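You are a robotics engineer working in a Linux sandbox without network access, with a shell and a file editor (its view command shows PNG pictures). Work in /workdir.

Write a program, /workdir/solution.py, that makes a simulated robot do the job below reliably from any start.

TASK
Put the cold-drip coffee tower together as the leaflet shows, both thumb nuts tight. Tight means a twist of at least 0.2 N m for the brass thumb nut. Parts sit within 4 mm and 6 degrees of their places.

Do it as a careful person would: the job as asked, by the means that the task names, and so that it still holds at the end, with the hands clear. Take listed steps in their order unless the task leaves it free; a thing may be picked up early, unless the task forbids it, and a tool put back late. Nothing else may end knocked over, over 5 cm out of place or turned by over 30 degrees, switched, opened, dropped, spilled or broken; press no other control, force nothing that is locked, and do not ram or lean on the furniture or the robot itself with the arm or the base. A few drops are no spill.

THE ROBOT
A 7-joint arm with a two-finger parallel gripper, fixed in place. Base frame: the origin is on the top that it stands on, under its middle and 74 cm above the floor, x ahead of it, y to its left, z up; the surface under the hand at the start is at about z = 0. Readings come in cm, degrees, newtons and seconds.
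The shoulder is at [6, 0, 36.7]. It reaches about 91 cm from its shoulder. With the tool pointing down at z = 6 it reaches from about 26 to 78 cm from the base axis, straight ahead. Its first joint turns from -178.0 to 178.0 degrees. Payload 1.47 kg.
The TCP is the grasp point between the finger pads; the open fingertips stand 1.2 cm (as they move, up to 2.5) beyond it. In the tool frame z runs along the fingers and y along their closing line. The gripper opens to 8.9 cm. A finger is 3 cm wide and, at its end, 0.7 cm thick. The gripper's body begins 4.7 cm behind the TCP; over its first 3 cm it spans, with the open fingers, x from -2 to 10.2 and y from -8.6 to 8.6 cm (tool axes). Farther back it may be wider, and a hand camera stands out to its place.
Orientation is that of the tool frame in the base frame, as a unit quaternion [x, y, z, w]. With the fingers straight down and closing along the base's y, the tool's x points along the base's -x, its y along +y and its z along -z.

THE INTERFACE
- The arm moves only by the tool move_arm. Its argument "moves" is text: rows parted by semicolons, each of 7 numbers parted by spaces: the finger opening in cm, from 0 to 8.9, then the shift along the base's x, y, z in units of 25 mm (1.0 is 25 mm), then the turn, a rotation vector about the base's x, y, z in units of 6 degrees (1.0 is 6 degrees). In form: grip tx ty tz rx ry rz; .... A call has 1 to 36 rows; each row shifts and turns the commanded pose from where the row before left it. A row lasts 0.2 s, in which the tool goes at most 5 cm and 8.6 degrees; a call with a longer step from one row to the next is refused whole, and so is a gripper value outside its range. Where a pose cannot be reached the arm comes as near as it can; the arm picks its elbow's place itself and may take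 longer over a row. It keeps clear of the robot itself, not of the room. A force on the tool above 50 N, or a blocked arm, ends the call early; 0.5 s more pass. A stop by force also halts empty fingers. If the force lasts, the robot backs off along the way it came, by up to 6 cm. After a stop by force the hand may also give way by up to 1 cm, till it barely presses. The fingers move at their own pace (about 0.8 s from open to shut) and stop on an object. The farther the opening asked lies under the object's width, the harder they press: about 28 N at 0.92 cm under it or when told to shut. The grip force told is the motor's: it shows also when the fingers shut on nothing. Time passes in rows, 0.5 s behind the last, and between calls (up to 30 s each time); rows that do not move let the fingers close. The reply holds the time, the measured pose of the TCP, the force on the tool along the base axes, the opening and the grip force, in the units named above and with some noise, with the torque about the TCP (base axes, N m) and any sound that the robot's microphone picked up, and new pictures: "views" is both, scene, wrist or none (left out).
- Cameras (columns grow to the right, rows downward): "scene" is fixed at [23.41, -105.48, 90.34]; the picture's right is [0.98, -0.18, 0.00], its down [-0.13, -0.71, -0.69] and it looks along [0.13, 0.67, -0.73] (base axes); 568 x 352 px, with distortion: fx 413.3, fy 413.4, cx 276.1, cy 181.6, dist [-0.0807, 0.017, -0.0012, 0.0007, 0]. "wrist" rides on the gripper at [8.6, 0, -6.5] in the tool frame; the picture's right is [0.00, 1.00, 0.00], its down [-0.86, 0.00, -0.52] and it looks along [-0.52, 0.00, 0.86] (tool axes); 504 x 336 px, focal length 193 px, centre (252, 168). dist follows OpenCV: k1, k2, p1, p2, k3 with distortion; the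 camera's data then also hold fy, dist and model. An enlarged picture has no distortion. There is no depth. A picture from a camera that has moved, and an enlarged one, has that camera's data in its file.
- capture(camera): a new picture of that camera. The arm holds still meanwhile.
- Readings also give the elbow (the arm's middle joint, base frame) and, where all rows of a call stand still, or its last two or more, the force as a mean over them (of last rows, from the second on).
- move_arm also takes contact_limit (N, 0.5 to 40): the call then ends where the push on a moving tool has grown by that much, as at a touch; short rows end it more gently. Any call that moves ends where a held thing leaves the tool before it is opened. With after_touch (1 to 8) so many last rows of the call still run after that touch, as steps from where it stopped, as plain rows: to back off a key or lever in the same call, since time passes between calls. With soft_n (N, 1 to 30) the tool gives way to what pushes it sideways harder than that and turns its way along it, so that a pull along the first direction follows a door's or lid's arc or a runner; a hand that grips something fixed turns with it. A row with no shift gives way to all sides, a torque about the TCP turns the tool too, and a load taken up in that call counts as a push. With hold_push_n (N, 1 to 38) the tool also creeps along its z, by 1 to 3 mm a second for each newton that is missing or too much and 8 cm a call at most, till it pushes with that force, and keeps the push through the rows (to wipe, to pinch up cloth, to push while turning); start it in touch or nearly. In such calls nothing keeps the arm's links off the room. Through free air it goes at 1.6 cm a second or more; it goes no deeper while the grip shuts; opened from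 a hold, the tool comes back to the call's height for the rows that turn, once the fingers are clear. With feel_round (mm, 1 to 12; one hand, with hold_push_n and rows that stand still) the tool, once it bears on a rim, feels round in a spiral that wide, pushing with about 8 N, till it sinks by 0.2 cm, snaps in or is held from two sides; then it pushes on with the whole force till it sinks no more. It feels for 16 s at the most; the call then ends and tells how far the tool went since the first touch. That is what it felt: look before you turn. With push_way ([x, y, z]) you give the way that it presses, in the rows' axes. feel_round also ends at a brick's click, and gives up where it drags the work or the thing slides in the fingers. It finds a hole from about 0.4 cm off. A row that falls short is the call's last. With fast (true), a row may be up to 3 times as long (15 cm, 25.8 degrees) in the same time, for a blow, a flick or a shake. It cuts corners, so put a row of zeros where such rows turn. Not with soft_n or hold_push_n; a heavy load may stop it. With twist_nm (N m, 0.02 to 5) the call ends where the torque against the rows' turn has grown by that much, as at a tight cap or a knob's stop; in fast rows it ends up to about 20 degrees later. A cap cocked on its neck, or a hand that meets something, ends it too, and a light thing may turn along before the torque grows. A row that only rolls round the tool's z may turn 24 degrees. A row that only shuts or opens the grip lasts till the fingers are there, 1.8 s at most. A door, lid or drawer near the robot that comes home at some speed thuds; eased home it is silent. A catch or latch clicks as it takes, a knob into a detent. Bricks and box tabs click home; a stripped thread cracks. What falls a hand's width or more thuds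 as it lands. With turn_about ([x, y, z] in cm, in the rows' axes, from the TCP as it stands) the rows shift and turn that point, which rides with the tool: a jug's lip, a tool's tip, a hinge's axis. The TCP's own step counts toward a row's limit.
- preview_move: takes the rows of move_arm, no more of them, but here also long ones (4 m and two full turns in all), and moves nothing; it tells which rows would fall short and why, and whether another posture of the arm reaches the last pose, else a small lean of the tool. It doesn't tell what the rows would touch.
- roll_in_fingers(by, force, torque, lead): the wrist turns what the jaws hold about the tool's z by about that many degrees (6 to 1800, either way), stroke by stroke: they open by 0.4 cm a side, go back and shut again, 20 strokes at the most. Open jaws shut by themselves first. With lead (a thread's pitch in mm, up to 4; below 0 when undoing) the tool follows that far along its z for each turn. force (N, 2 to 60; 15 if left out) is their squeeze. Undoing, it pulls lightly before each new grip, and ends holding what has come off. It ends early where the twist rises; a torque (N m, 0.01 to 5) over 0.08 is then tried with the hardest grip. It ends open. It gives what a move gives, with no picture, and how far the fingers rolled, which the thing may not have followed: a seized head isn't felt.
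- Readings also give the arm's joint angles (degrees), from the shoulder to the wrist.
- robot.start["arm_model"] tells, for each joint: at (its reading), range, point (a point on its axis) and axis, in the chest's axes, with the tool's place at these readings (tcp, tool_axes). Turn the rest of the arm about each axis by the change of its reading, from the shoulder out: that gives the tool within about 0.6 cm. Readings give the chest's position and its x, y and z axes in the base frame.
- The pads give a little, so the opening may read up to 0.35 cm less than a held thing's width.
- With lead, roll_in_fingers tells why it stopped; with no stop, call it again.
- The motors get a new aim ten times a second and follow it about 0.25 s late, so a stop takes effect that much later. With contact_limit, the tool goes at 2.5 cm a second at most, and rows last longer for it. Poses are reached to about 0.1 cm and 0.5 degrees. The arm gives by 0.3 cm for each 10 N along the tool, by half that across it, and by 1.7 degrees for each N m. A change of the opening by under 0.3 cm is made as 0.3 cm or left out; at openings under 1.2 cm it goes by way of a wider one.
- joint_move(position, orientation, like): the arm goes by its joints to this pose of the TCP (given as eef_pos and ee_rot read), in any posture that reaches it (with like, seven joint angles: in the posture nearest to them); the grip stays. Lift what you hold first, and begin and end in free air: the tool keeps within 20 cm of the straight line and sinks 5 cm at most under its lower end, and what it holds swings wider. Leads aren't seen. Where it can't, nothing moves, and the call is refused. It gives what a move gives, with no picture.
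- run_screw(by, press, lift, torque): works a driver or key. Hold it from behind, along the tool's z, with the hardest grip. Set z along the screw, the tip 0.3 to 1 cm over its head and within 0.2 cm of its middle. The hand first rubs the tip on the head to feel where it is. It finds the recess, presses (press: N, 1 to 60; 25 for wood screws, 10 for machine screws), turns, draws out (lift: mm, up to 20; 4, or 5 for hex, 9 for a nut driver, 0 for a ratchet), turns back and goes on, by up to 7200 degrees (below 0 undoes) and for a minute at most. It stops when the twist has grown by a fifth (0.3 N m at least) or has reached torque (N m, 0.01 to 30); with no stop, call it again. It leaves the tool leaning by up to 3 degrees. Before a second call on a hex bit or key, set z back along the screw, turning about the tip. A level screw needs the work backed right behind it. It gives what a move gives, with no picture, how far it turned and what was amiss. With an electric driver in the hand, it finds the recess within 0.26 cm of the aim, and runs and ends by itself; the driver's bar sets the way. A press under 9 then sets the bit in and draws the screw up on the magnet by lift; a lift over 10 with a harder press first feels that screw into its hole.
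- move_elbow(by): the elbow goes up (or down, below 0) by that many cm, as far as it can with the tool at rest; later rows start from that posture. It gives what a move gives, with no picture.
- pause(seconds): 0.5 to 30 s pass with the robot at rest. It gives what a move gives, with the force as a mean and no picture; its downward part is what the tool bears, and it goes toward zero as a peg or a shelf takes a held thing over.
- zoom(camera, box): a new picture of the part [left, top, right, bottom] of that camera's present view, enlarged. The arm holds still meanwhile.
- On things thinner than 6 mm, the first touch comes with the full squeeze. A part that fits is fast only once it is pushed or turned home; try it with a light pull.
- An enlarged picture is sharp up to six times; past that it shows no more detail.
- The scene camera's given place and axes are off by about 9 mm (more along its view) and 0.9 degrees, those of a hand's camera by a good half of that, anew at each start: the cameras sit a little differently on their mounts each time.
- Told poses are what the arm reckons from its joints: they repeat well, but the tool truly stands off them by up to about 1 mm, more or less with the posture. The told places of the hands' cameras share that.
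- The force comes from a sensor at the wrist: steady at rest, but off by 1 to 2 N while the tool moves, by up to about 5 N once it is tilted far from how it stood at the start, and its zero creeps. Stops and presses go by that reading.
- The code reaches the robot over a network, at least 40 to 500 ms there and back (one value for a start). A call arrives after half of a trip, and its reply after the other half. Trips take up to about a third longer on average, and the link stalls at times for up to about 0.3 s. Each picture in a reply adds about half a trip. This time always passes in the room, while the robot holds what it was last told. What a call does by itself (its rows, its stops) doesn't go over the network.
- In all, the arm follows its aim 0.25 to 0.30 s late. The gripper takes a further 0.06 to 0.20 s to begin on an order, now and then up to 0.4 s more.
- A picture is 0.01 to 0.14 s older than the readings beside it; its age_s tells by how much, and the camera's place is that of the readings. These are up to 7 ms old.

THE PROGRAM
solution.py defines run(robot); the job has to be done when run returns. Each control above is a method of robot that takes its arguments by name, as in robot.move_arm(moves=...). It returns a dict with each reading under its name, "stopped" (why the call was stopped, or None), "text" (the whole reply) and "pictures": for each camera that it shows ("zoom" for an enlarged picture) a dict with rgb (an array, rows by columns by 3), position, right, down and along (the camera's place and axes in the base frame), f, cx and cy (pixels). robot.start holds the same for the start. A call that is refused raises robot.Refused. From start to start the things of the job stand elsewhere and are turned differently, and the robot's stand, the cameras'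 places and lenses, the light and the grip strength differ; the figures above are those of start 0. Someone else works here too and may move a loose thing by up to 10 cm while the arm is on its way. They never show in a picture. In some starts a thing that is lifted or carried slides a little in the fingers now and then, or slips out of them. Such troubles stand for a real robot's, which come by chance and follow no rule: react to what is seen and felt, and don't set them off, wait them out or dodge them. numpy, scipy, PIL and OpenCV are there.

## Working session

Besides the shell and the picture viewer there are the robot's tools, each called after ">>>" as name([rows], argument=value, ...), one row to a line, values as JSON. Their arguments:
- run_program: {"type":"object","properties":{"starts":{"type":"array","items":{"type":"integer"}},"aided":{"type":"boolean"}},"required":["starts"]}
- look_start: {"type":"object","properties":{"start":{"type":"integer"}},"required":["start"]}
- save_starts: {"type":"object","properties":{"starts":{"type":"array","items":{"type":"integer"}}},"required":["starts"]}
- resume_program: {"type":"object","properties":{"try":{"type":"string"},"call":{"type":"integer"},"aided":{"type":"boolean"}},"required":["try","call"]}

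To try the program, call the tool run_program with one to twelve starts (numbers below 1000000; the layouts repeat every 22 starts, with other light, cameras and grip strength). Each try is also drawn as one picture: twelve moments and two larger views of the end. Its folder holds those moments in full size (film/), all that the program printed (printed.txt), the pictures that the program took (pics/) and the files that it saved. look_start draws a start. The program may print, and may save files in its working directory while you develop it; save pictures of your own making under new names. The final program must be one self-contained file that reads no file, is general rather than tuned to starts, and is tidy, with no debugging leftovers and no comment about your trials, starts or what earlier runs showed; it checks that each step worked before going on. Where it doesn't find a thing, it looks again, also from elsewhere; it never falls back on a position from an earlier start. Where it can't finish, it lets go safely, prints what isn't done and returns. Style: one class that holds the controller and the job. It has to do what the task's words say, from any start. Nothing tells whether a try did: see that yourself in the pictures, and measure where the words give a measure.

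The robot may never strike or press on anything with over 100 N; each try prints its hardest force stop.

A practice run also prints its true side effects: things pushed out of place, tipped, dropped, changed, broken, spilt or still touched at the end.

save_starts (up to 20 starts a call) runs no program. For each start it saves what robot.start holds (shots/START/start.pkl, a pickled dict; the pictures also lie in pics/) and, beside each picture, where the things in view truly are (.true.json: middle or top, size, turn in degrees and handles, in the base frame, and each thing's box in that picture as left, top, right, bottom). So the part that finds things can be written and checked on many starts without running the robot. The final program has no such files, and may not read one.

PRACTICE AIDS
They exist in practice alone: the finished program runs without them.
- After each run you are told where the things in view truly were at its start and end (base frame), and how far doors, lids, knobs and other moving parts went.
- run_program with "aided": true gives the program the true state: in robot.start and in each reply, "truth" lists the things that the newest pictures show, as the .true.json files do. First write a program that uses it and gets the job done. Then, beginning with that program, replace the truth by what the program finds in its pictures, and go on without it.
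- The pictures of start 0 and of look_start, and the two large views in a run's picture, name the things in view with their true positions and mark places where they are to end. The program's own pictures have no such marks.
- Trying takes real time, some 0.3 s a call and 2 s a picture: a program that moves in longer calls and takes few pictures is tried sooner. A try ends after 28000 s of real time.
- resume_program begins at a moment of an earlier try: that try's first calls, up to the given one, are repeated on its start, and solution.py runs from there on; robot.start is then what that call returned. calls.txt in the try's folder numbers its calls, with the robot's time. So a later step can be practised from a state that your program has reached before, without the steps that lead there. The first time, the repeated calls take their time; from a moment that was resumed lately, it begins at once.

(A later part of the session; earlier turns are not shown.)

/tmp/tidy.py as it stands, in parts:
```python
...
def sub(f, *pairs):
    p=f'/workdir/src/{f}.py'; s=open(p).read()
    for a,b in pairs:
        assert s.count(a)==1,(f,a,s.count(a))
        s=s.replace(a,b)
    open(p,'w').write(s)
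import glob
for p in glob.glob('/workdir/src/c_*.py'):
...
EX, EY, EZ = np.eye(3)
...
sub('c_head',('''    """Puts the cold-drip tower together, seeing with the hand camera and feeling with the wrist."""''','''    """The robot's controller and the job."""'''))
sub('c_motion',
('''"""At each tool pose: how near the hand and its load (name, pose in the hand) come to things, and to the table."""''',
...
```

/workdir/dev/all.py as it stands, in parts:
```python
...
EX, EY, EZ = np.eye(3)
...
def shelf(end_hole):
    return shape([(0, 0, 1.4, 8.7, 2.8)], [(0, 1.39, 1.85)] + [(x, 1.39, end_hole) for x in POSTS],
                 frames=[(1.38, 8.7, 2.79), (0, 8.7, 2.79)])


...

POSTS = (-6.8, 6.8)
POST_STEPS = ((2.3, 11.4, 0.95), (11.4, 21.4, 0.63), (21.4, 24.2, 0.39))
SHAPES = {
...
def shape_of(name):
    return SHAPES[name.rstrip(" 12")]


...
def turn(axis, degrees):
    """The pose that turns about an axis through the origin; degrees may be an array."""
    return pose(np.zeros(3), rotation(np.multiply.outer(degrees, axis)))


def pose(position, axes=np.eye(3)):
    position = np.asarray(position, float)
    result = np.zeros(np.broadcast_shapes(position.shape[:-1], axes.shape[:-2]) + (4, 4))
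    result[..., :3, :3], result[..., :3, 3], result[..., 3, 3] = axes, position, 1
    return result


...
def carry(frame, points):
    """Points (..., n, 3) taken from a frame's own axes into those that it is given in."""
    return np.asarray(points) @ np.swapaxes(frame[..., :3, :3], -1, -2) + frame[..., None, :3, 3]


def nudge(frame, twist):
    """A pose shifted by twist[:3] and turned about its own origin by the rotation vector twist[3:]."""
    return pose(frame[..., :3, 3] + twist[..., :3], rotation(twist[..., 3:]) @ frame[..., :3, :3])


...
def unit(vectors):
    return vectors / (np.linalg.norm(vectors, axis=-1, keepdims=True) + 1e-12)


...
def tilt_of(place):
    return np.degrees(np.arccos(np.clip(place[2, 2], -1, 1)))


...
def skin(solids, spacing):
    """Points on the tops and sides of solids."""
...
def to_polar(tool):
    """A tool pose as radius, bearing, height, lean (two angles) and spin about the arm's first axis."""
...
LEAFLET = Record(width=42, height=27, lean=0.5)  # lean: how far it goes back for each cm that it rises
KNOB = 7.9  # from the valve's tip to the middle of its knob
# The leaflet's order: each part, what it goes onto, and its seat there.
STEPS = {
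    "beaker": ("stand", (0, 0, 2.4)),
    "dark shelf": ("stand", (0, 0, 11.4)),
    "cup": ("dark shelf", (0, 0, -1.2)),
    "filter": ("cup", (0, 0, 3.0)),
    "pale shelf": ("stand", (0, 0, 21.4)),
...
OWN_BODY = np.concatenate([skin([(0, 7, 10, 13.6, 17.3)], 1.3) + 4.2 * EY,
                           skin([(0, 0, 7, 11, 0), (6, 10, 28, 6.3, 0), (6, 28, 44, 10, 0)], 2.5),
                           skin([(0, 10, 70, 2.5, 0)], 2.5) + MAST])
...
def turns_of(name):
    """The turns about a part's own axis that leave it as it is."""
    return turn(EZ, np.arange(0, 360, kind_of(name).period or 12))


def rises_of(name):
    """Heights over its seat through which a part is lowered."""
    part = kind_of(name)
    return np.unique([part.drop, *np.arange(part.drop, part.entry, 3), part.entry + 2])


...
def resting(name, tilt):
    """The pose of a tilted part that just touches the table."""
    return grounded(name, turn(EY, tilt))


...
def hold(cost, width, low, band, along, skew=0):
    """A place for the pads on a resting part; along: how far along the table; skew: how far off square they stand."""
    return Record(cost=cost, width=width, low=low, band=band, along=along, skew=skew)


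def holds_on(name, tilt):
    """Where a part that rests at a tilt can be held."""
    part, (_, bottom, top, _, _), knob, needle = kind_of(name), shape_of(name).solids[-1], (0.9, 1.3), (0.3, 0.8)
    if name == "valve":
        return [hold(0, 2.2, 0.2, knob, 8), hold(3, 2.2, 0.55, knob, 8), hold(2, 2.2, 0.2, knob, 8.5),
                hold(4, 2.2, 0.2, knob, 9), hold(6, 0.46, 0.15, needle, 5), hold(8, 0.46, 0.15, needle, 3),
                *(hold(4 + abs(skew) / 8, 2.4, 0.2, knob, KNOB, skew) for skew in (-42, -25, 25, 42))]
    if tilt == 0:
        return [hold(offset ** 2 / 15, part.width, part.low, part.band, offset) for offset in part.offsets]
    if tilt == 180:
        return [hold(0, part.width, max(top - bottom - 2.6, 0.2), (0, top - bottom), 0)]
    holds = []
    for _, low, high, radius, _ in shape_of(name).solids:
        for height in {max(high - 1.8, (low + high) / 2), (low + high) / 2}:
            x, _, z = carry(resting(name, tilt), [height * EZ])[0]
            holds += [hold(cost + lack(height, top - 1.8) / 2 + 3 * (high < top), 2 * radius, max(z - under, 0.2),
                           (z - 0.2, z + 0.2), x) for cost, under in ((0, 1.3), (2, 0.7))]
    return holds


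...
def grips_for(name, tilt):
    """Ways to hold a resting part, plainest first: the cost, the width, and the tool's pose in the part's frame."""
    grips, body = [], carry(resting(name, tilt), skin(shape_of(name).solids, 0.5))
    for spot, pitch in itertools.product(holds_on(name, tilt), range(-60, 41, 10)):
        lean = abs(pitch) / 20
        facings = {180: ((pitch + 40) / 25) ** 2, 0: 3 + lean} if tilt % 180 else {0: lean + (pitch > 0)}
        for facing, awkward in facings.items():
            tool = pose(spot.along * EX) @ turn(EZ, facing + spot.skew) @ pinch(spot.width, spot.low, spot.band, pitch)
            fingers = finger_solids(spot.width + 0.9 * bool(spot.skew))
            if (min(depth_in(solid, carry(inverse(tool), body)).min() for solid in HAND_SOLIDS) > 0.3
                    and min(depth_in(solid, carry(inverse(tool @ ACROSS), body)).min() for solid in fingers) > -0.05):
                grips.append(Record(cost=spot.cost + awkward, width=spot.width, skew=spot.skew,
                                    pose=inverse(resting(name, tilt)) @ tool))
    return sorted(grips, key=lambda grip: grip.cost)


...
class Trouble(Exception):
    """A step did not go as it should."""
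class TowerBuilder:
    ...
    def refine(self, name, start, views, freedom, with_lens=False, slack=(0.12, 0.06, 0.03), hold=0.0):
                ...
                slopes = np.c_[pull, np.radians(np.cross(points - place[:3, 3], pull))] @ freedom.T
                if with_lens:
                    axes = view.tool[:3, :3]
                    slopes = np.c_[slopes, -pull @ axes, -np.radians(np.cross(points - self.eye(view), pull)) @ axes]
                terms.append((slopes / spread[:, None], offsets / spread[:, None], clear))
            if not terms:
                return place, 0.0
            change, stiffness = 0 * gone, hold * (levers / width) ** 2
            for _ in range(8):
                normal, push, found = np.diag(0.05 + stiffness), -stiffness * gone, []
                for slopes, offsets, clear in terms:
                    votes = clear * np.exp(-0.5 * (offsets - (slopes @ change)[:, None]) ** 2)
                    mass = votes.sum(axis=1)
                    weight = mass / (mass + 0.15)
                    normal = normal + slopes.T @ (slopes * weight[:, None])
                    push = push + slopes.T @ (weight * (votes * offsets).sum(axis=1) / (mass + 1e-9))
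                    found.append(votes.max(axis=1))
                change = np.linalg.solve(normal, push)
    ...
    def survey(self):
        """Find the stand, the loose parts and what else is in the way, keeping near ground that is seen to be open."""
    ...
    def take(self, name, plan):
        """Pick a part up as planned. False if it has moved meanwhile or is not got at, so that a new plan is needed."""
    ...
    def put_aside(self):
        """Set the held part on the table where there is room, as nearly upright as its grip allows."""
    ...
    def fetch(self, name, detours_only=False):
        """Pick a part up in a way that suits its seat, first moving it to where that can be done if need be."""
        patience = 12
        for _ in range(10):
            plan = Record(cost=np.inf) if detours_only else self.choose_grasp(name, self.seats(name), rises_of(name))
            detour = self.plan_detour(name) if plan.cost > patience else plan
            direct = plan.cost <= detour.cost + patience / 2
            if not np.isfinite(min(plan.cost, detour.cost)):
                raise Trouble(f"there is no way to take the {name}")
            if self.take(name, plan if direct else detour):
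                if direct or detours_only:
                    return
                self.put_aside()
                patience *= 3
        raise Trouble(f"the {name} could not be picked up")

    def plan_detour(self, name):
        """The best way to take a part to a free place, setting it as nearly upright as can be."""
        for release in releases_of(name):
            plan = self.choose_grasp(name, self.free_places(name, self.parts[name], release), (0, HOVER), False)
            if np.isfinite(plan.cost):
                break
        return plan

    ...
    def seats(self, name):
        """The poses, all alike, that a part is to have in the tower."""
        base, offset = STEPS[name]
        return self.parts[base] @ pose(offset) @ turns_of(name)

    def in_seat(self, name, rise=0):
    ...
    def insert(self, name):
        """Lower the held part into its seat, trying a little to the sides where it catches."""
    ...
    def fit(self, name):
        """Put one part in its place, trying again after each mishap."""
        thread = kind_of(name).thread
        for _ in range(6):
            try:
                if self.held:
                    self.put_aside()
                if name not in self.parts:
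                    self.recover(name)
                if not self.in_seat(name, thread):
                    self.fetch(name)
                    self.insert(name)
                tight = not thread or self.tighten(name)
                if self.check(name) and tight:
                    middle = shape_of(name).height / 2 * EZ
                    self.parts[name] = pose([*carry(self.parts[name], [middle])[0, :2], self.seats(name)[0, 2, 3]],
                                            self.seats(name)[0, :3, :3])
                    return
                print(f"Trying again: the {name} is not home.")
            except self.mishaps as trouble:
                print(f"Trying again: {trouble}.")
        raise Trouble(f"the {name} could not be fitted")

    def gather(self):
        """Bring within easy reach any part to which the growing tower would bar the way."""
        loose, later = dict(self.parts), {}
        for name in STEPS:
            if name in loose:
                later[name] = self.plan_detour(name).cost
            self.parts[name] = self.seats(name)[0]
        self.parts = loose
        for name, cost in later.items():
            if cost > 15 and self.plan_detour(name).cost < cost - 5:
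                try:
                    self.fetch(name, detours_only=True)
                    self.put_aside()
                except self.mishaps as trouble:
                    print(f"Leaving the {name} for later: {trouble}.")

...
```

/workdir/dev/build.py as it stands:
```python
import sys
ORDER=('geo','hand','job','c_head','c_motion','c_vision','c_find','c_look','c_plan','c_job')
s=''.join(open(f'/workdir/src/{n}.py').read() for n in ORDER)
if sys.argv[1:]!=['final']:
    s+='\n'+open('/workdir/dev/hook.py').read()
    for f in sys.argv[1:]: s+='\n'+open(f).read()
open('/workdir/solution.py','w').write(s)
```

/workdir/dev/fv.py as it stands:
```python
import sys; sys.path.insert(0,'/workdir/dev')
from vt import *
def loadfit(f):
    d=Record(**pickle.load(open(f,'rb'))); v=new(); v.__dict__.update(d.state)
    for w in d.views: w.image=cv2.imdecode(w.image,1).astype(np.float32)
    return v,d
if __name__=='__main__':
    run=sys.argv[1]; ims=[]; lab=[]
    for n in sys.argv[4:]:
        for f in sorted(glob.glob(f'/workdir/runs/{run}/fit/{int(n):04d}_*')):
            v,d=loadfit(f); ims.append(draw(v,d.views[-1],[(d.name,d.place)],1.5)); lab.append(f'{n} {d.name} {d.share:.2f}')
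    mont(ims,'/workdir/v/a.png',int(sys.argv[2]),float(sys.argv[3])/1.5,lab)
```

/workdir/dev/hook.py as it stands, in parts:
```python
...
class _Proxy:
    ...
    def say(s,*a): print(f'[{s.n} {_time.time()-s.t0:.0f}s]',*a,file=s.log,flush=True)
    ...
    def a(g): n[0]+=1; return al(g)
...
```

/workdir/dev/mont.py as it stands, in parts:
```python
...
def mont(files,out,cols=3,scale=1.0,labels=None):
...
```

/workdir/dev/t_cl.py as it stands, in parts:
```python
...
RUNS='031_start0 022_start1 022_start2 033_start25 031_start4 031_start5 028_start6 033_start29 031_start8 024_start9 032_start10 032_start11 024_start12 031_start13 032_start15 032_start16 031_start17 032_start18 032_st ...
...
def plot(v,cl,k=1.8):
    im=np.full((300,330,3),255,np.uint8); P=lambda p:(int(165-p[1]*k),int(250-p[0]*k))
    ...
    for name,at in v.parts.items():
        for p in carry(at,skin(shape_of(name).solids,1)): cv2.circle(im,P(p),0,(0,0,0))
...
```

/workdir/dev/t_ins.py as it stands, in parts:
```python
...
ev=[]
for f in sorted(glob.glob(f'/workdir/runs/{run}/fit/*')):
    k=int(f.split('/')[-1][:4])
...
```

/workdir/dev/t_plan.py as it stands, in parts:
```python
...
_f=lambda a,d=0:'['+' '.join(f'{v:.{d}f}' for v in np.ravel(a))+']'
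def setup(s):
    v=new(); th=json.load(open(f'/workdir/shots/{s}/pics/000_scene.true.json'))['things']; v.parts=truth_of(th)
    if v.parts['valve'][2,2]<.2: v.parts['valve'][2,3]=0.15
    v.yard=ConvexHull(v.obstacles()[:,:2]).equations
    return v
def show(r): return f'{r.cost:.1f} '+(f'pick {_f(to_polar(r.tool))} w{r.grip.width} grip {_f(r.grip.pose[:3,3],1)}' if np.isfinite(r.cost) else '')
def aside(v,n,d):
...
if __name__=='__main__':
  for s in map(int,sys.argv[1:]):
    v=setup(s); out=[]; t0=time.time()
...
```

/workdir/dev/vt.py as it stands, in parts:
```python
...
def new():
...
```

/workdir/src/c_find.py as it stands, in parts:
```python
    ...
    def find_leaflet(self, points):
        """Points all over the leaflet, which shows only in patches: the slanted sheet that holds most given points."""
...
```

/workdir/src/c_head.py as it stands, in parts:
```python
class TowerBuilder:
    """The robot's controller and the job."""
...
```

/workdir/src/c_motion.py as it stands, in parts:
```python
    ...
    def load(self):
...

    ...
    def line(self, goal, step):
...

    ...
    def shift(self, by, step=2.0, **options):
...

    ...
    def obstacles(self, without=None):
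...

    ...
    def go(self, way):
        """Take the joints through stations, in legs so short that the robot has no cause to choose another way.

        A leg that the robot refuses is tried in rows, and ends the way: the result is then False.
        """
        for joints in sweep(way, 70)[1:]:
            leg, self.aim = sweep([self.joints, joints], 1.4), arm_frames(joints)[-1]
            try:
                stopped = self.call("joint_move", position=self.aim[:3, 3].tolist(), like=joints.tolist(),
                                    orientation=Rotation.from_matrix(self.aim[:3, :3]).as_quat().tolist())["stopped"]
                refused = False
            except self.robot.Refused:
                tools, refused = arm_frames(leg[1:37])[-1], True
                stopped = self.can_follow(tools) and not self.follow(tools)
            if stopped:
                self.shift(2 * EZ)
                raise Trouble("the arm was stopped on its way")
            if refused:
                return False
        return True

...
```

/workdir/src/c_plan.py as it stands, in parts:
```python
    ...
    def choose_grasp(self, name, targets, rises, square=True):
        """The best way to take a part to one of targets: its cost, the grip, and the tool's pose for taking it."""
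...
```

View /workdir/v/a.png

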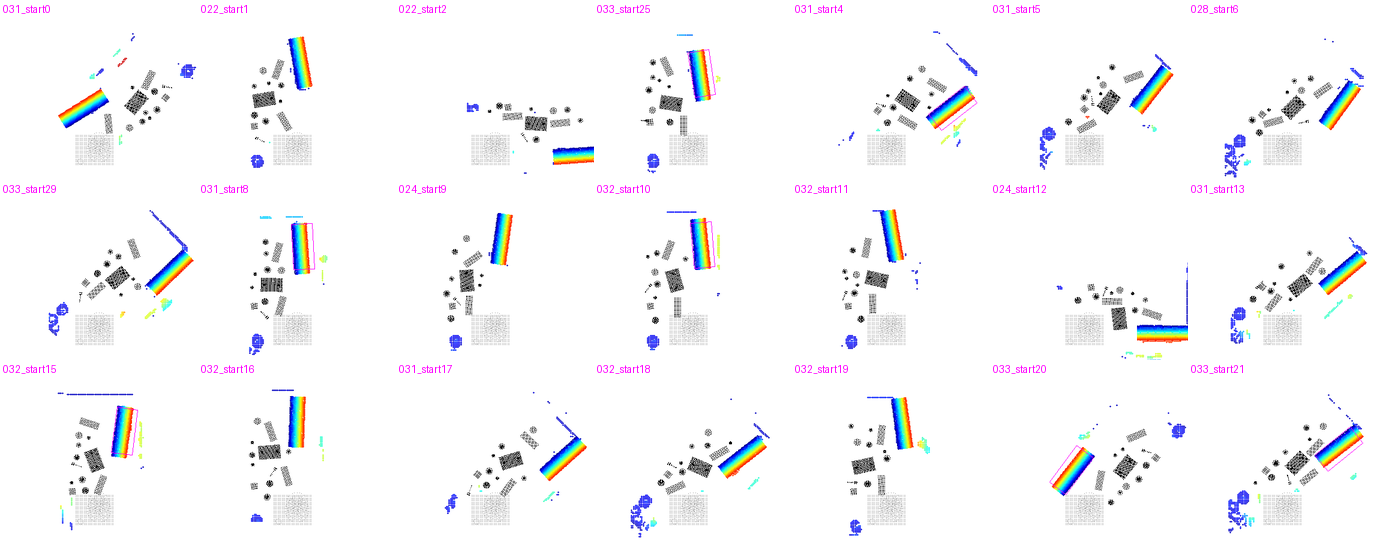

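```bash
cd /workdir && cat > /tmp/e.py <<'E'
exec(open('/tmp/tidy.py').read().split('import glob')[0])
sub('c_motion',('''            if stopped:
                self.shift(2 * EZ)
                raise Trouble("the arm was stopped on its way")
            if refused:
                return False
''','''            if stopped and "left the tool" not in str(self.reading["stopped"]):
                self.shift(2 * EZ)
                raise Trouble("the arm was stopped on its way")
            if stopped or refused:
                return False
'''))
sub('c_job',('''        for _ in range(6):
            try:''','''        for _ in range(8):
            try:'''))
s=open('/workdir/dev/t_plan.py').read()
s=s.replace("def setup(s):\n","""def setup(s):
    if not s.isdigit():
        tr,st,views=pickle.load(open(f'/workdir/runs/{s}/survey.pkl','rb')); v=new(); v.__dict__.update(st)
        cl=pickle.load(open(f'/tmp/cl_{s}.pkl','rb')); sh=v.find_leaflet(cl[cl[:,2]>5]); known=cKDTree(np.concatenate([v.obstacles(),OWN_BODY])[:,:2])
        v.clutter=np.r_[cl,sh[known.query(sh[:,:2])[0]>3.5]]; return v
""").replace("map(int,sys.argv[1:])","sys.argv[1:]")
open('/workdir/dev/t_plan.py','w').write(s)
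E
python3 /tmp/e.py; (python3 dev/t_plan.py 031_start0 022_start1 022_start2 033_start25 031_start4 031_start5 028_start6 033_start29 031_start8 024_start9 032_start10 > /tmp/p_a.txt 2>&1 & python3 dev/t_plan.py 032_start11 024_start12 031_start13 032_start15 032_start16 031_start17 032_start18 032_start19 033_start20 033_start21 > /tmp/p_b.txt 2>&1; wait); cat /tmp/p_a.txt /tmp/p_b.txt | sed 's/ grip.*//' | tr '\n' '|' | sed 's/|start/\n/g; s/|  /; /g' | cut -c1-330
```

```text
start 031_start0 23 28 s; GATHER valve later inf now 12.1 pick [79 -48 3 -7 -40 -9] w2.4; dark shelf DETOUR(14) 2.5 pick [22 -24 3 -10 17 29] w5.6; dark shelf  4.6 pick [35 -55 3 -0 -0 10] w5.6
 022_start1 11 16 s; beaker DETOUR(inf) 0.6 pick [74 25 6 -4 -9 -25] w5.8; beaker  1.0 pick [65 30 6 -0 0 -6] w5.8
 022_start2 13 12 s
 033_start25 16 14 s; dark shelf  11.2 pick [68 18 3 4 -40 -174] w5.6; cup  9.2 pick [83 26 7 -27 -54 -26] w5.0
 031_start4 14 16 s; beaker DETOUR(inf) 0.6 pick [75 -23 6 -0 -10 -1] w5.8; beaker  1.0 pick [59 -28 6 -0 0 -2] w5.8
 031_start5 19 29 s; dark shelf DETOUR(12) 0.8 pick [73 -33 3 -6 -8 -37] w5.6; dark shelf  4.6 pick [66 -28 3 -0 -0 58] w5.6; valve  9.3 pick [36 -6 3 -2 10 15] w2.2
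 028_start6 14 10 s
 033_start29 14 11 s; dark shelf  8.4 pick [72 -29 3 30 -26 -131] w5.6
 031_start8 17 18 s; cup  9.4 pick [81 21 7 32 -39 39] w5.0; valve  8.5 pick [28 80 3 -10 7 -33] w2.2
 024_start9 13 11 s; beaker DETOUR(inf) 2.5 pick [83 18 6 4 -40 6] w5.8; beaker  0.9 pick [66 35 6 -0 -0 1] w5.8
 032_start10 11 9 s
 032_start11 11 9 s; cup  8.6 pick [76 27 7 50 -33 57] w5.0
 024_start12 9 10 s
 031_start13 16 13 s; valve  10.1 pick [43 42 3 -21 -3 -82] w2.2
 032_start15 16 12 s; dark shelf  9.3 pick [72 2 3 38 -14 -110] w5.6
 032_start16 13 13 s; beaker DETOUR(inf) 7.3 pick [84 26 6 9 -49 10] w5.8; beaker  1.0 pick [45 41 6 -0 0 -5] w5.8
 031_start17 25 36 s; beaker DETOUR(inf) 1.2 pick [77 -28 6 1 -20 4] w5.8; beaker  0.9 pick [60 -16 6 -0 0 -5] w5.8; valve DETOUR(27) 13.9 pick [26 69 3 50 0 90] w2.2; valve  5.6 pick [54 -9 3 14 18 111] w2.2
 032_start18 16 13 s
 032_start19 13 9 s
 033_start20 15 15 s; dark shelf  8.2 pick [19 -29 3 -6 19 -162] w5.6; cup  7.4 pick [20 -87 7 9 -4 63] w5.0
 033_start21 19 30 s; beaker DETOUR(inf) 1.8 pick [79 -25 6 0 -20 1] w5.8; beaker  1.0 pick [58 -5 6 -0 0 -7] w5.8; valve DETOUR(17) 10.8 pick [19 -7 3 -8 18 24] w2.2; valve  4.7 pick [29 15 3 -0 -0 -0] w2.2|
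```

```bash
cd /workdir && cat > dev/t_syn.py <<'E'
import sys; sys.path.insert(0,'/workdir/dev')
from t_plan import *
from t_cl import RUNS
def synth(seed):
    rng=np.random.default_rng(seed); r=RUNS[seed%len(RUNS)]; v=setup(r); old=dict(v.parts)
    for _ in range(200):
        new_={'stand':nudge(old['stand'],np.r_[rng.normal(size=2)*2,0,0,0,rng.normal()*12])}
        small=[n for n in old if n not in('stand','dark shelf','pale shelf')]; spots=[carry(old[n],[shape_of(n).height/2*EZ])[0]*[1,1,0] for n in rng.permutation(small)]
        sh=[old[n][:3,3] for n in rng.permutation(['dark shelf','pale shelf'])]
        for n,c in zip(['dark shelf','pale shelf']+small,sh+spots):
            cloud=cKDTree(np.concatenate([carry(at,skin(shape_of(k).solids,.7)) for k,at in new_.items()]+[OWN_BODY,v.clutter[v.clutter[:,2]<8]])[:,:2])
            for k in range(60):
                T=pose(c+np.r_[rng.normal(size=2)*(1+k/20),0])@turn(EZ,rng.uniform(0,360))
                if n=='valve': T=T@pose(-4.3*EX)@resting('valve',82.5)
                if cloud.query(carry(T,skin(shape_of(n).solids,.7))[:,:2])[0].min()>2.0 and np.hypot(T[0,3]-6,T[1,3])<84: new_[n]=T; break
            else: break
        else: break
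    v.parts=new_; v.yard=ConvexHull(np.concatenate([carry(at,skin(shape_of(k).solids,.7)) for k,at in new_.items()])[:,:2]).equations
    return r,v
if __name__=='__main__':
  for s in range(int(sys.argv[1]),int(sys.argv[2])):
    r,v=synth(s); out=[]
    loose=dict(v.parts); barred=[]
    for n in STEPS:
        if n in loose and (c:=v.plan_detour(n).cost)>15: barred.append((n,c))
        v.parts[n]=v.seats(n)[0]
    v.parts=loose
    try:
      for n,c in barred:
        d=v.plan_detour(n)
        if d.cost>15: out.append(f'GATHER {n} later {c:.1f} now '+show(d))
        if d.cost<c-5: aside(v,n,d)
      for n in STEPS:
        if n not in v.parts: out.append('no '+n); v.parts[n]=v.seats(n)[0]; continue
        for k in range(3):
            g=v.choose_grasp(n,v.seats(n),rises_of(n)); tag=''
            if g.cost>=12*3**k:
                d=v.plan_detour(n)
                if g.cost>d.cost+6*3**k: tag=f'DETOUR({g.cost:.0f})'; g=d
            if g.cost>15: out.append(f'{n} {tag} at {_f(to_polar(v.parts[n])[:2])} '+show(g))
            if not tag: break
            aside(v,n,g)
        v.parts[n]=v.seats(n)[0]
    except Exception as e: out.append(f'EXC {n} {e!r}')
    print(s,r,'; '.join(out),flush=True)
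E
nohup python3 dev/t_syn.py 0 63 > /tmp/syn.txt 2>&1 &
python3 dev/build.py; python3 dev/undefined.py
```

```text
undefined set()
unused top {'run'}
unused methods set()
unknown self. set()
```

>>> run_program(starts=[43,42,44,23,24,28], aided=false)

```text
start 43: the program ran to its end; ended at 993 s after 486 calls; force stops 0; side effects: none; picture: runs/034_start43/film.png
truly, at the start (base frame, cm): coffee tower stand middle [43.4, -9.4, 12.1], turned 136.0 degrees; clear beaker middle [77.3, -33.5, 3.4], turned -89.0 degrees; dark shelf middle [57.7, -26.0, 0.7], turned 136.0 degrees; amber grounds cup middle [76.0, -18.0, 3.7], turned -98.0 degrees; coffee filter middle [53.5, 1.4, 3.0], turned 83.0 degrees; pale shelf middle [30.4, -20.3, 0.7], turned 130.0 degrees; blue water tank middle [43.3, 10.2, 4.6], turned 94.0 degrees; wooden tank lid middle [30.2, 14.4, 1.0], turned 124.0 degrees; brass drip valve middle [28.3, -1.6, 0.7], turned -72.0 degrees; brass thumb nut middle [65.5, -21.1, 0.8], turned -19.0 degrees; brass thumb nut middle [25.2, 29.3, 0.8], turned 38.0 degrees; wooden valve holder middle [36.4, 19.5, 2.0], turned 140.0 degrees; red strainer middle [11.0, 40.7, 2.5], turned 135.0 degrees; tall bamboo post middle [2.1, 33.9, 9.4], turned 140.0 degrees
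truly, at the end (base frame, cm): coffee tower stand middle [43.4, -9.4, 12.1], turned 136.0 degrees; clear beaker middle [43.4, -9.5, 5.8], turned -62.0 degrees; dark shelf middle [43.5, -9.4, 12.1], turned 136.0 degrees; amber grounds cup middle [43.5, -9.5, 13.9], turned -95.0 degrees; pale shelf middle [43.5, -9.4, 22.1], turned 136.0 degrees; blue water tank middle [43.5, -9.4, 24.8], turned 73.0 degrees; wooden tank lid middle [43.6, -9.5, 29.7], turned -136.0 degrees; brass drip valve middle [43.5, -9.4, 27.8], turned 160.0 degrees; brass thumb nut middle [38.5, -4.7, 23.6], turned -23.0 degrees; brass thumb nut middle [48.3, -14.2, 23.6], turned -14.0 degrees
The tower is together and both nuts are tight.

start 42: the program ran to its end; ended at 1179 s after 529 calls; force stops 0; side effects: none; picture: runs/034_start42/film.png
truly, at the start (base frame, cm): coffee tower stand middle [39.9, -33.6, 12.1], turned -39.0 degrees; clear beaker middle [22.0, -34.5, 3.4], turned 81.0 degrees; dark shelf middle [27.4, -10.1, 0.7], turned 170.0 degrees; amber grounds cup middle [7.1, -20.4, 3.7], turned 10.0 degrees; coffee filter middle [16.2, -28.9, 3.0], turned -136.0 degrees; pale shelf middle [69.0, -44.0, 0.7], turned -67.0 degrees; blue water tank middle [28.6, -46.2, 4.6], turned 63.0 degrees; wooden tank lid middle [41.5, -52.9, 1.0], turned 154.0 degrees; brass drip valve middle [54.2, -53.6, 0.7], turned 162.0 degrees; brass thumb nut middle [56.3, -31.3, 0.8], turned 148.0 degrees; brass thumb nut middle [50.8, -24.2, 0.8], turned -86.0 degrees
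truly, at the end (base frame, cm): coffee tower stand middle [39.9, -33.6, 12.1], turned -39.0 degrees; clear beaker middle [40.0, -33.7, 5.8], turned 66.0 degrees; dark shelf middle [39.9, -33.6, 12.1], turned 141.0 degrees; amber grounds cup middle [40.0, -33.6, 13.9], turned 19.0 degrees; coffee filter middle [40.1, -33.7, 16.2], turned -103.0 degrees; pale shelf middle [39.9, -33.6, 22.1], turned -39.0 degrees; blue water tank middle [40.0, -33.6, 24.8], turned 84.0 degrees; wooden tank lid middle [40.0, -33.7, 29.7], turned 163.0 degrees; brass drip valve middle [40.0, -33.6, 27.8], turned -162.0 degrees; brass thumb nut middle [34.6, -29.3, 23.6], turned -172.0 degrees; brass thumb nut middle [45.2, -37.9, 23.6], turned -70.0 degrees
The tower is together and both nuts are tight.

start 44: the program ran to its end; ended at 1052 s after 528 calls; force stops 0; side effects: none; picture: runs/034_start44/film.png
truly, at the start (base frame, cm): coffee tower stand middle [44.1, -34.7, 12.1], turned -40.0 degrees; clear beaker middle [20.6, -28.3, 3.4], turned -139.0 degrees; dark shelf middle [24.4, -8.8, 0.7], turned 6.0 degrees; amber grounds cup middle [26.2, -40.3, 3.7], turned 59.0 degrees; coffee filter middle [34.4, -43.2, 3.0], turned 123.0 degrees; pale shelf middle [64.7, -45.8, 0.7], turned -26.0 degrees; blue water tank middle [37.3, -53.7, 4.6], turned 146.0 degrees; wooden tank lid middle [54.1, -51.5, 1.0], turned -138.0 degrees; brass drip valve middle [58.2, -63.3, 0.7], turned 170.0 degrees; brass thumb nut middle [29.5, -47.0, 0.8], turned 146.0 degrees; brass thumb nut middle [57.7, -31.0, 0.8], turned 131.0 degrees; leaflet middle [39.0, 13.9, 13.3], turned -52.0 degrees
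truly, at the end (base frame, cm): coffee tower stand middle [44.1, -34.7, 12.1], turned -40.0 degrees; clear beaker middle [44.2, -34.7, 5.8], turned -180.0 degrees; dark shelf middle [44.2, -34.7, 12.1], turned -40.0 degrees; amber grounds cup middle [44.3, -34.7, 13.9], turned 78.0 degrees; coffee filter middle [44.4, -34.8, 16.2], turned 143.0 degrees; pale shelf middle [44.2, -34.7, 22.1], turned -41.0 degrees; blue water tank middle [44.3, -34.7, 24.8], turned 165.0 degrees; wooden tank lid middle [44.4, -34.7, 29.7], turned 145.0 degrees; brass drip valve middle [44.5, -34.7, 27.8], turned 166.0 degrees; brass thumb nut middle [49.3, -39.1, 23.6], turned 74.0 degrees; brass thumb nut middle [39.0, -30.3, 23.6], turned 166.0 degrees; leaflet middle [39.0, 13.9, 13.3], turned -52.0 degrees
The tower is together and both nuts are tight.

start 23: the program ran to its end; ended at 985 s after 452 calls; force stops 0; side effects: none; picture: runs/034_start23/film.png
truly, at the start (base frame, cm): coffee tower stand middle [46.7, 30.4, 12.1], turned 100.0 degrees; clear beaker middle [73.4, 31.3, 3.4], turned 146.0 degrees; dark shelf middle [74.6, 17.6, 0.7], turned 161.0 degrees; amber grounds cup middle [59.9, 14.6, 3.7], turned 46.0 degrees; coffee filter middle [59.1, 39.6, 3.0], turned -9.0 degrees; pale shelf middle [26.4, 11.7, 0.7], turned -150.0 degrees; blue water tank middle [26.6, 29.0, 4.6], turned -23.0 degrees; wooden tank lid middle [32.2, 39.4, 1.0], turned -142.0 degrees; brass drip valve middle [9.4, 34.0, 0.7], turned 155.0 degrees; brass thumb nut middle [45.2, 15.3, 0.8], turned -45.0 degrees; brass thumb nut middle [61.9, 26.1, 0.8], turned 93.0 degrees; wooden valve holder middle [22.0, 39.5, 2.0], turned -175.0 degrees
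truly, at the end (base frame, cm): coffee tower stand middle [46.7, 30.4, 12.1], turned 100.0 degrees; clear beaker middle [46.8, 30.4, 5.8], turned -151.0 degrees; dark shelf middle [46.7, 30.4, 12.1], turned -80.0 degrees; amber grounds cup middle [46.8, 30.5, 13.9], turned 98.0 degrees; coffee filter middle [46.8, 30.6, 16.2], turned 19.0 degrees; pale shelf middle [46.8, 30.5, 22.1], turned -80.0 degrees; blue water tank middle [46.8, 30.5, 24.8], turned -43.0 degrees; wooden tank lid middle [46.9, 30.5, 29.7], turned -138.0 degrees; brass drip valve middle [46.9, 30.5, 27.8], turned 13.0 degrees; brass thumb nut middle [47.9, 23.7, 23.6], turned -158.0 degrees; brass thumb nut middle [45.6, 37.1, 23.6], turned 5.0 degrees
The tower is together and both nuts are tight.

start 24: the program ran to its end; ended at 1091 s after 490 calls; force stops 0; side effects: none; picture: runs/034_start24/film.png
truly, at the start (base frame, cm): coffee tower stand middle [24.4, -37.9, 12.1], turned 87.0 degrees; clear beaker middle [36.2, -53.9, 3.4], turned -82.0 degrees; dark shelf middle [24.9, -60.3, 0.7], turned -85.0 degrees; amber grounds cup middle [37.3, -67.0, 3.7], turned 143.0 degrees; coffee filter middle [27.3, -79.0, 3.0], turned 153.0 degrees; pale shelf middle [31.0, -16.1, 0.7], turned 93.0 degrees; blue water tank middle [9.5, -38.0, 4.6], turned -91.0 degrees; wooden tank lid middle [40.8, -4.1, 1.0], turned 76.0 degrees; brass drip valve middle [11.5, -27.5, 0.7], turned 125.0 degrees; brass thumb nut middle [37.9, -33.4, 0.8], turned -13.0 degrees; brass thumb nut middle [35.8, 5.1, 0.8], turned -21.0 degrees; wooden valve holder middle [39.5, -12.0, 2.0], turned 95.0 degrees
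truly, at the end (base frame, cm): coffee tower stand middle [24.4, -37.9, 12.1], turned 87.0 degrees; clear beaker middle [24.4, -38.0, 5.8], turned -79.0 degrees; dark shelf middle [24.4, -38.0, 12.1], turned -94.0 degrees; amber grounds cup middle [24.4, -38.0, 13.9], turned 145.0 degrees; coffee filter middle [24.4, -38.0, 16.2], turned -145.0 degrees; pale shelf middle [24.5, -38.0, 22.1], turned 86.0 degrees; blue water tank middle [24.5, -38.0, 24.8], turned -76.0 degrees; wooden tank lid middle [24.5, -38.0, 29.7], turned 90.0 degrees; brass drip valve middle [24.5, -38.1, 27.8], turned 173.0 degrees; brass thumb nut middle [24.0, -44.7, 23.6], turned -30.0 degrees; brass thumb nut middle [24.8, -31.1, 23.6], turned -13.0 degrees
The tower is together and both nuts are tight.

start 28: the program ran to its end; ended at 1084 s after 480 calls; force stops 0; side effects: none; picture: runs/034_start28/film.png
truly, at the start (base frame, cm): coffee tower stand middle [39.2, -6.0, 12.1], turned 135.0 degrees; clear beaker middle [55.1, -13.4, 3.4], turned -49.0 degrees; dark shelf middle [55.0, -33.2, 0.7], turned -54.0 degrees; amber grounds cup middle [66.0, -22.1, 3.7], turned -108.0 degrees; coffee filter middle [63.7, -6.8, 3.0], turned 19.0 degrees; pale shelf middle [25.9, 12.7, 0.7], turned 105.0 degrees; blue water tank middle [27.6, 32.2, 4.6], turned -47.0 degrees; wooden tank lid middle [16.0, 25.6, 1.0], turned -17.0 degrees; brass drip valve middle [25.6, -15.3, 0.7], turned 10.0 degrees; brass thumb nut middle [53.4, -0.3, 0.8], turned 18.0 degrees; brass thumb nut middle [36.9, 16.7, 0.8], turned -26.0 degrees; leaflet middle [41.6, -51.6, 13.3], turned 145.0 degrees
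truly, at the end (base frame, cm): coffee tower stand middle [39.3, -6.0, 12.1], turned 135.0 degrees; clear beaker middle [39.3, -5.9, 5.8], turned -46.0 degrees; dark shelf middle [39.3, -6.0, 12.1], turned -45.0 degrees; amber grounds cup middle [39.3, -6.0, 13.9], turned -45.0 degrees; coffee filter middle [39.4, -6.0, 16.2], turned 45.0 degrees; pale shelf middle [39.3, -5.9, 22.1], turned -45.0 degrees; blue water tank middle [39.4, -6.0, 24.8], turned 0.0 degrees; wooden tank lid middle [39.4, -6.1, 29.7], turned 46.0 degrees; brass drip valve middle [39.4, -6.0, 27.8], turned -84.0 degrees; brass thumb nut middle [34.5, -1.2, 23.6], turned 160.0 degrees; brass thumb nut middle [44.1, -10.8, 23.6], turned -30.0 degrees; wooden valve holder middle [32.9, 23.0, 2.0], turned 140.0 degrees
The tower is together and both nuts are tight.
```

```bash
cd /workdir && cat /tmp/syn.txt | awk 'NF>2' | sed 's/ grip[^;]*//g' | cut -c1-200; wc -l /tmp/syn.txt; cat > dev/t_off.py <<'E'
import sys; sys.path.insert(0,'/workdir/dev')
from fv import *
for run in sys.argv[1:]:
    print('##',run); S=None; last=None
    for f in sorted(glob.glob(f'/workdir/runs/{run}/fit/*')):
        d=Record(**pickle.load(open(f,'rb'))); st=d.state
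        if S is None: S=st['parts']['stand'][:3,3].copy() if 'stand' in st['parts'] else None
        if S is None: continue
        c=carry(d.place,[shape_of(d.name).height/2*EZ*(d.name!='stand')])[0]
        if np.linalg.norm((c-S)[:2])>1: continue
        kind='held' if st['held']==d.name else ('seat' if st['held'] else 'review')
        key=(d.name,kind)
        s=f'{d.name.replace(" ","")}:{kind}({100*(c-S)[0]:.0f},{100*(c-S)[1]:.0f})'
        if last and last[0]!=key: print(last[1],end=' ')
        last=(key,s)
    print(last[1],'stand',S.round(2))
E
python3 dev/t_off.py 034_start44 034_start23 034_start43
```

```text
3 033_start25 GATHER pale shelf later inf now inf ; EXC pale shelf NameError("name '_f' is not defined")
42 031_start0 GATHER nut 2 later inf now inf ; EXC nut 2 NameError("name '_f' is not defined")
45 033_start25 GATHER dark shelf later inf now inf ; EXC dark shelf NameError("name '_f' is not defined")
50 /tmp/syn.txt
## 034_start44
stand:seat(-4,-4) beaker:held(-2,2) beaker:review(5,-3) stand:seat(-4,0) darkshelf:held(-5,2) darkshelf:review(6,1) darkshelf:seat(6,2) cup:held(11,-2) cup:review(13,1) cup:seat(14,-1) filter:held(18,1) filter:review(20,-6) stand:seat(-3,-2) paleshelf:held(0,-5) paleshelf:review(4,-8) stand:seat(-4,-2) nut1:held(62,-58) stand:seat(-4,-2) paleshelf:seat(7,-0) tank:held(6,-3) tank:review(13,-5) tank:seat(18,-4) lid:held(16,-5) lid:review(19,-4) lid:seat(25,-8) valve:held(27,-10) valve:review(27,-11) stand [ 44.18 -34.71   0.  ]
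## 034_start23
stand:seat(1,-1) beaker:held(4,3) beaker:review(8,7) stand:seat(1,-1) darkshelf:held(2,-4) darkshelf:review(-2,2) darkshelf:seat(-1,5) cup:held(-3,10) cup:review(3,12) cup:seat(9,17) filter:held(10,19) filter:review(8,20) stand:seat(-1,-0) paleshelf:held(3,-1) paleshelf:review(4,6) stand:seat(2,-2) paleshelf:seat(4,6) tank:held(8,4) tank:review(10,9) tank:seat(10,9) lid:held(15,12) lid:review(16,14) lid:seat(17,14) valve:held(18,9) valve:review(13,20) stand [46.74 30.42  0.  ]
## 034_start43
stand:seat(1,1) beaker:held(4,-0) beaker:review(4,-1) stand:seat(1,-1) darkshelf:held(4,-1) darkshelf:review(7,4) darkshelf:seat(3,2) cup:held(5,-1) cup:review(5,-3) cup:seat(6,-4) filter:held(9,-3) filter:review(13,-6) stand:seat(1,2) paleshelf:held(3,1) paleshelf:review(6,-0) stand:seat(3,3) paleshelf:seat(13,6) tank:held(11,6) tank:review(6,5) tank:seat(13,5) lid:held(15,5) lid:review(15,8) lid:seat(18,5) valve:held(15,11) valve:review(12,-0) stand [43.46 -9.5   0.  ]
```

```bash
cd /workdir && cat > /tmp/e.py <<'E'
exec(open('/tmp/tidy.py').read().split('import glob')[0])
sub('c_job',('''        """The poses, all alike, that a part is to have in the tower."""
        base, offset = STEPS[name]
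        return self.parts[base] @ pose(offset) @ turns_of(name)
''','''        """The poses, all alike, that a part is to have in the tower, using its play to keep the stack in line."""
        base, offset = STEPS[name]
        inward = (self.parts["stand"] - self.parts[base])[:3, 3] * [1, 1, 0]
        return pose(unit(inward) * min(np.linalg.norm(inward), PLAY)) @ self.parts[base] @ pose(offset) @ turns_of(name)
'''))
sub('job',('''KNOB = 7.9''','''PLAY = 0.08  # how far off the middle of its seat a part still goes in with ease
KNOB = 7.9'''))
E
python3 /tmp/e.py; sed -i 's/^from t_plan import \*/from t_plan import *\nfrom t_plan import _f/' dev/t_syn.py; cat > /tmp/t.py <<'E'
import sys; sys.path.insert(0,'/workdir/dev')
from t_syn import *
from t_plan import _f
from t_cl import plot
ims=[]
for s,n in ((3,'pale shelf'),(42,'nut 2'),(45,'dark shelf')):
    r,v=synth(s); T=v.parts[n]; print(s,n,_f(to_polar(T)[:2]),'yaw rel',np.degrees(np.arctan2(T[1,0],T[0,0]))-to_polar(T)[1])
    ims.append(plot(v,v.clutter))
    v.parts={'stand':v.parts['stand'],n:T}; print('  alone',show(v.plan_detour(n)))
mont(ims,'/workdir/v/a.png',3,1.2,['a','b','c'])
E
rm -f v/a.png; python3 /tmp/t.py;  cat /tmp/syn.txt | awk 'NF>2' | tail -n +4 | sed 's/ grip[^;]*//g' | cut -c1-200
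```

```text
3 pale shelf [75 20] yaw rel 85.82542937835439
  alone inf 
42 nut 2 [82 -50] yaw rel 96.39886192172676
  alone 3.1 pick [81 -50 3 0 -40 0] w2.7 grip [-0.5 0.0 3.3]
45 dark shelf [76 19] yaw rel -76.24903612348271
  alone inf 
52 032_start10 GATHER pale shelf later 15.3 now 16.8 pick [16 19 3 59 -11 79] w5.6; EXC pale shelf NameError("name '_f' is not defined")
```

View /workdir/v/a.png

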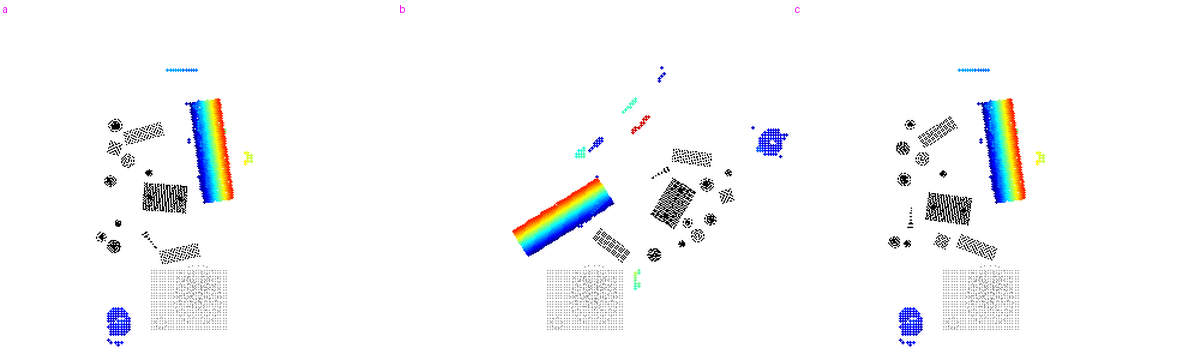

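```bash
cd /workdir && cat > /tmp/e.py <<'E'
exec(open('/tmp/tidy.py').read().split('import glob')[0])
sub('geo',('[(0, 1.39, 1.85)]','[(0, 1.39, SHELF_HOLE)]'),('POSTS = (-6.8, 6.8)\n','POSTS, SHELF_HOLE = (-6.8, 6.8), 1.85\n'))
sub('job',('''        return [hold(offset ** 2 / 15, part.width, part.low, part.band, offset) for offset in part.offsets]
''','''        by_hole_and_end = [hold(8, 7.45, part.low, part.band, 5, skew) for skew in (-90, 90) if "shelf" in name]
        return by_hole_and_end + [hold(along ** 2 / 15, part.width, part.low, part.band, along) for along in part.offsets]
'''.replace('by_hole_and_end + [hold(along ** 2 / 15, part.width, part.low, part.band, along) for along in part.offsets]','[hold(x ** 2 / 15, part.width, part.low, part.band, x) for x in part.offsets] + by_hole_and_end')),
('''    for spot, pitch in itertools''','''    if "shelf" in name:
        body = body[np.linalg.norm(body[:, :2], axis=1) > SHELF_HOLE]
    for spot, pitch in itertools'''))
sub('c_job',('''            if not np.isfinite(min(plan.cost, detour.cost)):
                raise Trouble(f"there is no way to take the {name}")
            if self.take(''','''            if not np.isfinite(min(plan.cost, detour.cost)):
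                self.make_room(name)
            elif self.take('''),
('''    def plan_detour(self, name):
''','''    def make_room(self, name):
        """Move aside the loose parts that keep the hand from a part."""
        parts, blockers = dict(self.parts), []
        loose = [other for other in STEPS if other in parts and other not in (name, *self.done)]
        for other in sorted(loose, key=lambda other: np.linalg.norm((parts[other] - parts[name])[:2, 3]))[:3]:
            blockers.append(other)
            self.parts = {kept: at for kept, at in parts.items() if kept not in blockers}
            freed, self.parts = np.isfinite(self.plan_detour(name).cost), parts
            movable = [other for other in blockers if freed and np.isfinite(self.plan_detour(other).cost)]
            if movable:
                self.fetch(movable[-1], detours_only=True)
                self.put_aside()
                return
        raise Trouble(f"there is no way to take the {name}")

    def plan_detour(self, name):
'''),
('''            if cost > 15 and self.plan_detour(name).cost < cost - 5:''','''            if cost > 15 and self.plan_detour(name).cost <= cost - 5:'''))
E
python3 /tmp/e.py; cat > /tmp/t.py <<'E'
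import sys; sys.path.insert(0,'/workdir/dev')
from t_syn import *
from t_plan import _f
print([(round(g.cost,1),g.skew,round(tilt_of(g.pose)-180)) for g in grips_for('dark shelf',0) if g.skew])
for s,n in ((3,'pale shelf'),(45,'dark shelf')):
    r,v=synth(s); print(s,n,show(v.plan_detour(n)))
for s,n in ((3,'pale shelf'),(42,'nut 2'),(45,'dark shelf')):
    r,v=synth(s)
    v.fetch=lambda o,detours_only: (print(' moves',o),aside(v,o,v.plan_detour(o))); v.put_aside=lambda:None
    for k in range(3):
        d=v.plan_detour(n); print(s,n,show(d))
        if np.isfinite(d.cost): break
        t=time.time(); v.make_room(n); print(round(time.time()-t),'s')
E
python3 /tmp/t.py; cat /tmp/syn.txt | awk 'NF>2' | tail -n +5 | sed 's/ grip[^;]*//g' | cut -c1-200
```

```text
[(8.0, -90, 0), (8.0, 90, 0), (8.5, -90, -10), (8.5, 90, -10), (9.0, -90, -20), (9.0, 90, -20), (9.5, -90, -30), (9.5, -90, -10), (9.5, 90, -30), (9.5, 90, -10), (10.0, -90, -40), (10.0, -90, -20), (10.0, 90, -40), (10.0, 90, -20), (10.5, -90, -50), (10.5, -90, -30), (10.5, 90, -50), (10.5, 90, -30), (11.0, -90, -60), (11.0, -90, -40), (11.0, 90, -60), (11.0, 90, -40)]
3 pale shelf 9.3 pick [75 16 2 -0 -20 -0] w7.45 grip [5.0 -0.0 2.4]
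45 dark shelf 9.4 pick [77 15 2 6 -19 17] w7.45 grip [5.0 -0.0 2.4]
3 pale shelf 9.3 pick [75 16 2 -0 -20 -0] w7.45 grip [5.0 -0.0 2.4]
42 nut 2 inf 
 moves tank
3 s
42 nut 2 3.5 pick [81 -50 3 17 -36 25] w2.7 grip [-0.5 0.0 3.3]
45 dark shelf 9.4 pick [77 15 2 6 -19 17] w7.45 grip [5.0 -0.0 2.4]
```

```bash
cd /workdir && cat > /tmp/e.py <<'E'
exec(open('/tmp/tidy.py').read().split('import glob')[0])
sub('c_job',('''            if cost > 15 and self.plan_detour(name).cost <= cost - 5:''','''            if cost > 15 and name in self.parts and not self.held and self.plan_detour(name).cost <= cost - 5:'''))
E
python3 /tmp/e.py; cat > dev/x_len.py <<'E'
def _b(s):
    global grips_for
    s.survey(); g0=grips_for
    for n,pitch in (('dark shelf',None),('pale shelf',None),('dark shelf',40),('pale shelf',20)):
        grips_for=lambda name,t:[g for g in g0(name,t) if (g.skew and (pitch is None or abs(180-tilt_of(g.pose)-pitch)<1)) or 'shelf' not in name]
        try:
            s.fetch(n,detours_only=True); s.robot.say('held',n,s.reading['gripper_width'],_f(to_polar(s.tool),0)); s.put_aside()
        except Trouble as e: print(e)
TowerBuilder.build=_b
E
python3 dev/build.py dev/x_len.py
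```

```text
(no output)
```

>>> run_program(starts=[15], aided=true)

```text
start 15: the program ran to its end; ended at 240 s after 142 calls; force stops 0; side effects: none; picture: runs/035_start15/film.png
truly, at the start (base frame, cm): coffee tower stand middle [45.9, 4.3, 12.1], turned -159.0 degrees; clear beaker middle [68.9, 18.4, 3.4], turned 30.0 degrees; dark shelf middle [79.8, 8.8, 0.7], turned -108.0 degrees; amber grounds cup middle [48.6, 20.5, 3.7], turned 19.0 degrees; coffee filter middle [59.8, 18.7, 3.0], turned 22.0 degrees; pale shelf middle [23.0, -1.5, 0.7], turned 159.0 degrees; blue water tank middle [28.0, 15.3, 4.6], turned -129.0 degrees; wooden tank lid middle [17.9, 12.5, 1.0], turned 81.0 degrees; brass drip valve middle [41.4, 20.6, 0.7], turned 161.0 degrees; brass thumb nut middle [25.1, 25.3, 0.8], turned 15.0 degrees; brass thumb nut middle [66.6, 9.4, 0.8], turned 166.0 degrees; leaflet middle [73.0, -23.8, 13.3], turned 173.0 degrees
truly, at the end (base frame, cm): coffee tower stand middle [45.9, 4.3, 12.1], turned -159.0 degrees; clear beaker middle [68.9, 18.4, 3.4], turned 30.0 degrees; dark shelf middle [70.0, 8.3, 2.0], turned -30.0 degrees; amber grounds cup middle [48.6, 20.5, 3.7], turned 19.0 degrees; coffee filter middle [59.8, 18.7, 3.0], turned 22.0 degrees; pale shelf middle [35.3, -2.2, 2.6], turned 4.0 degrees; blue water tank middle [28.0, 15.3, 4.6], turned -129.0 degrees; wooden tank lid middle [17.9, 12.5, 1.0], turned 81.0 degrees; brass drip valve middle [41.4, 20.6, 0.7], turned 161.0 degrees; brass thumb nut middle [25.1, 25.3, 0.8], turned 15.0 degrees; brass thumb nut middle [66.6, 9.4, 0.8], turned 166.0 degrees; leaflet middle [73.0, -23.8, 13.3], turned 173.0 degrees
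the pale shelf slipped out of the fingers
Giving up: 'pale shelf'.
Not done: beaker, dark shelf, cup, filter, pale shelf, nut 1, nut 2, tank, lid, valve.
```

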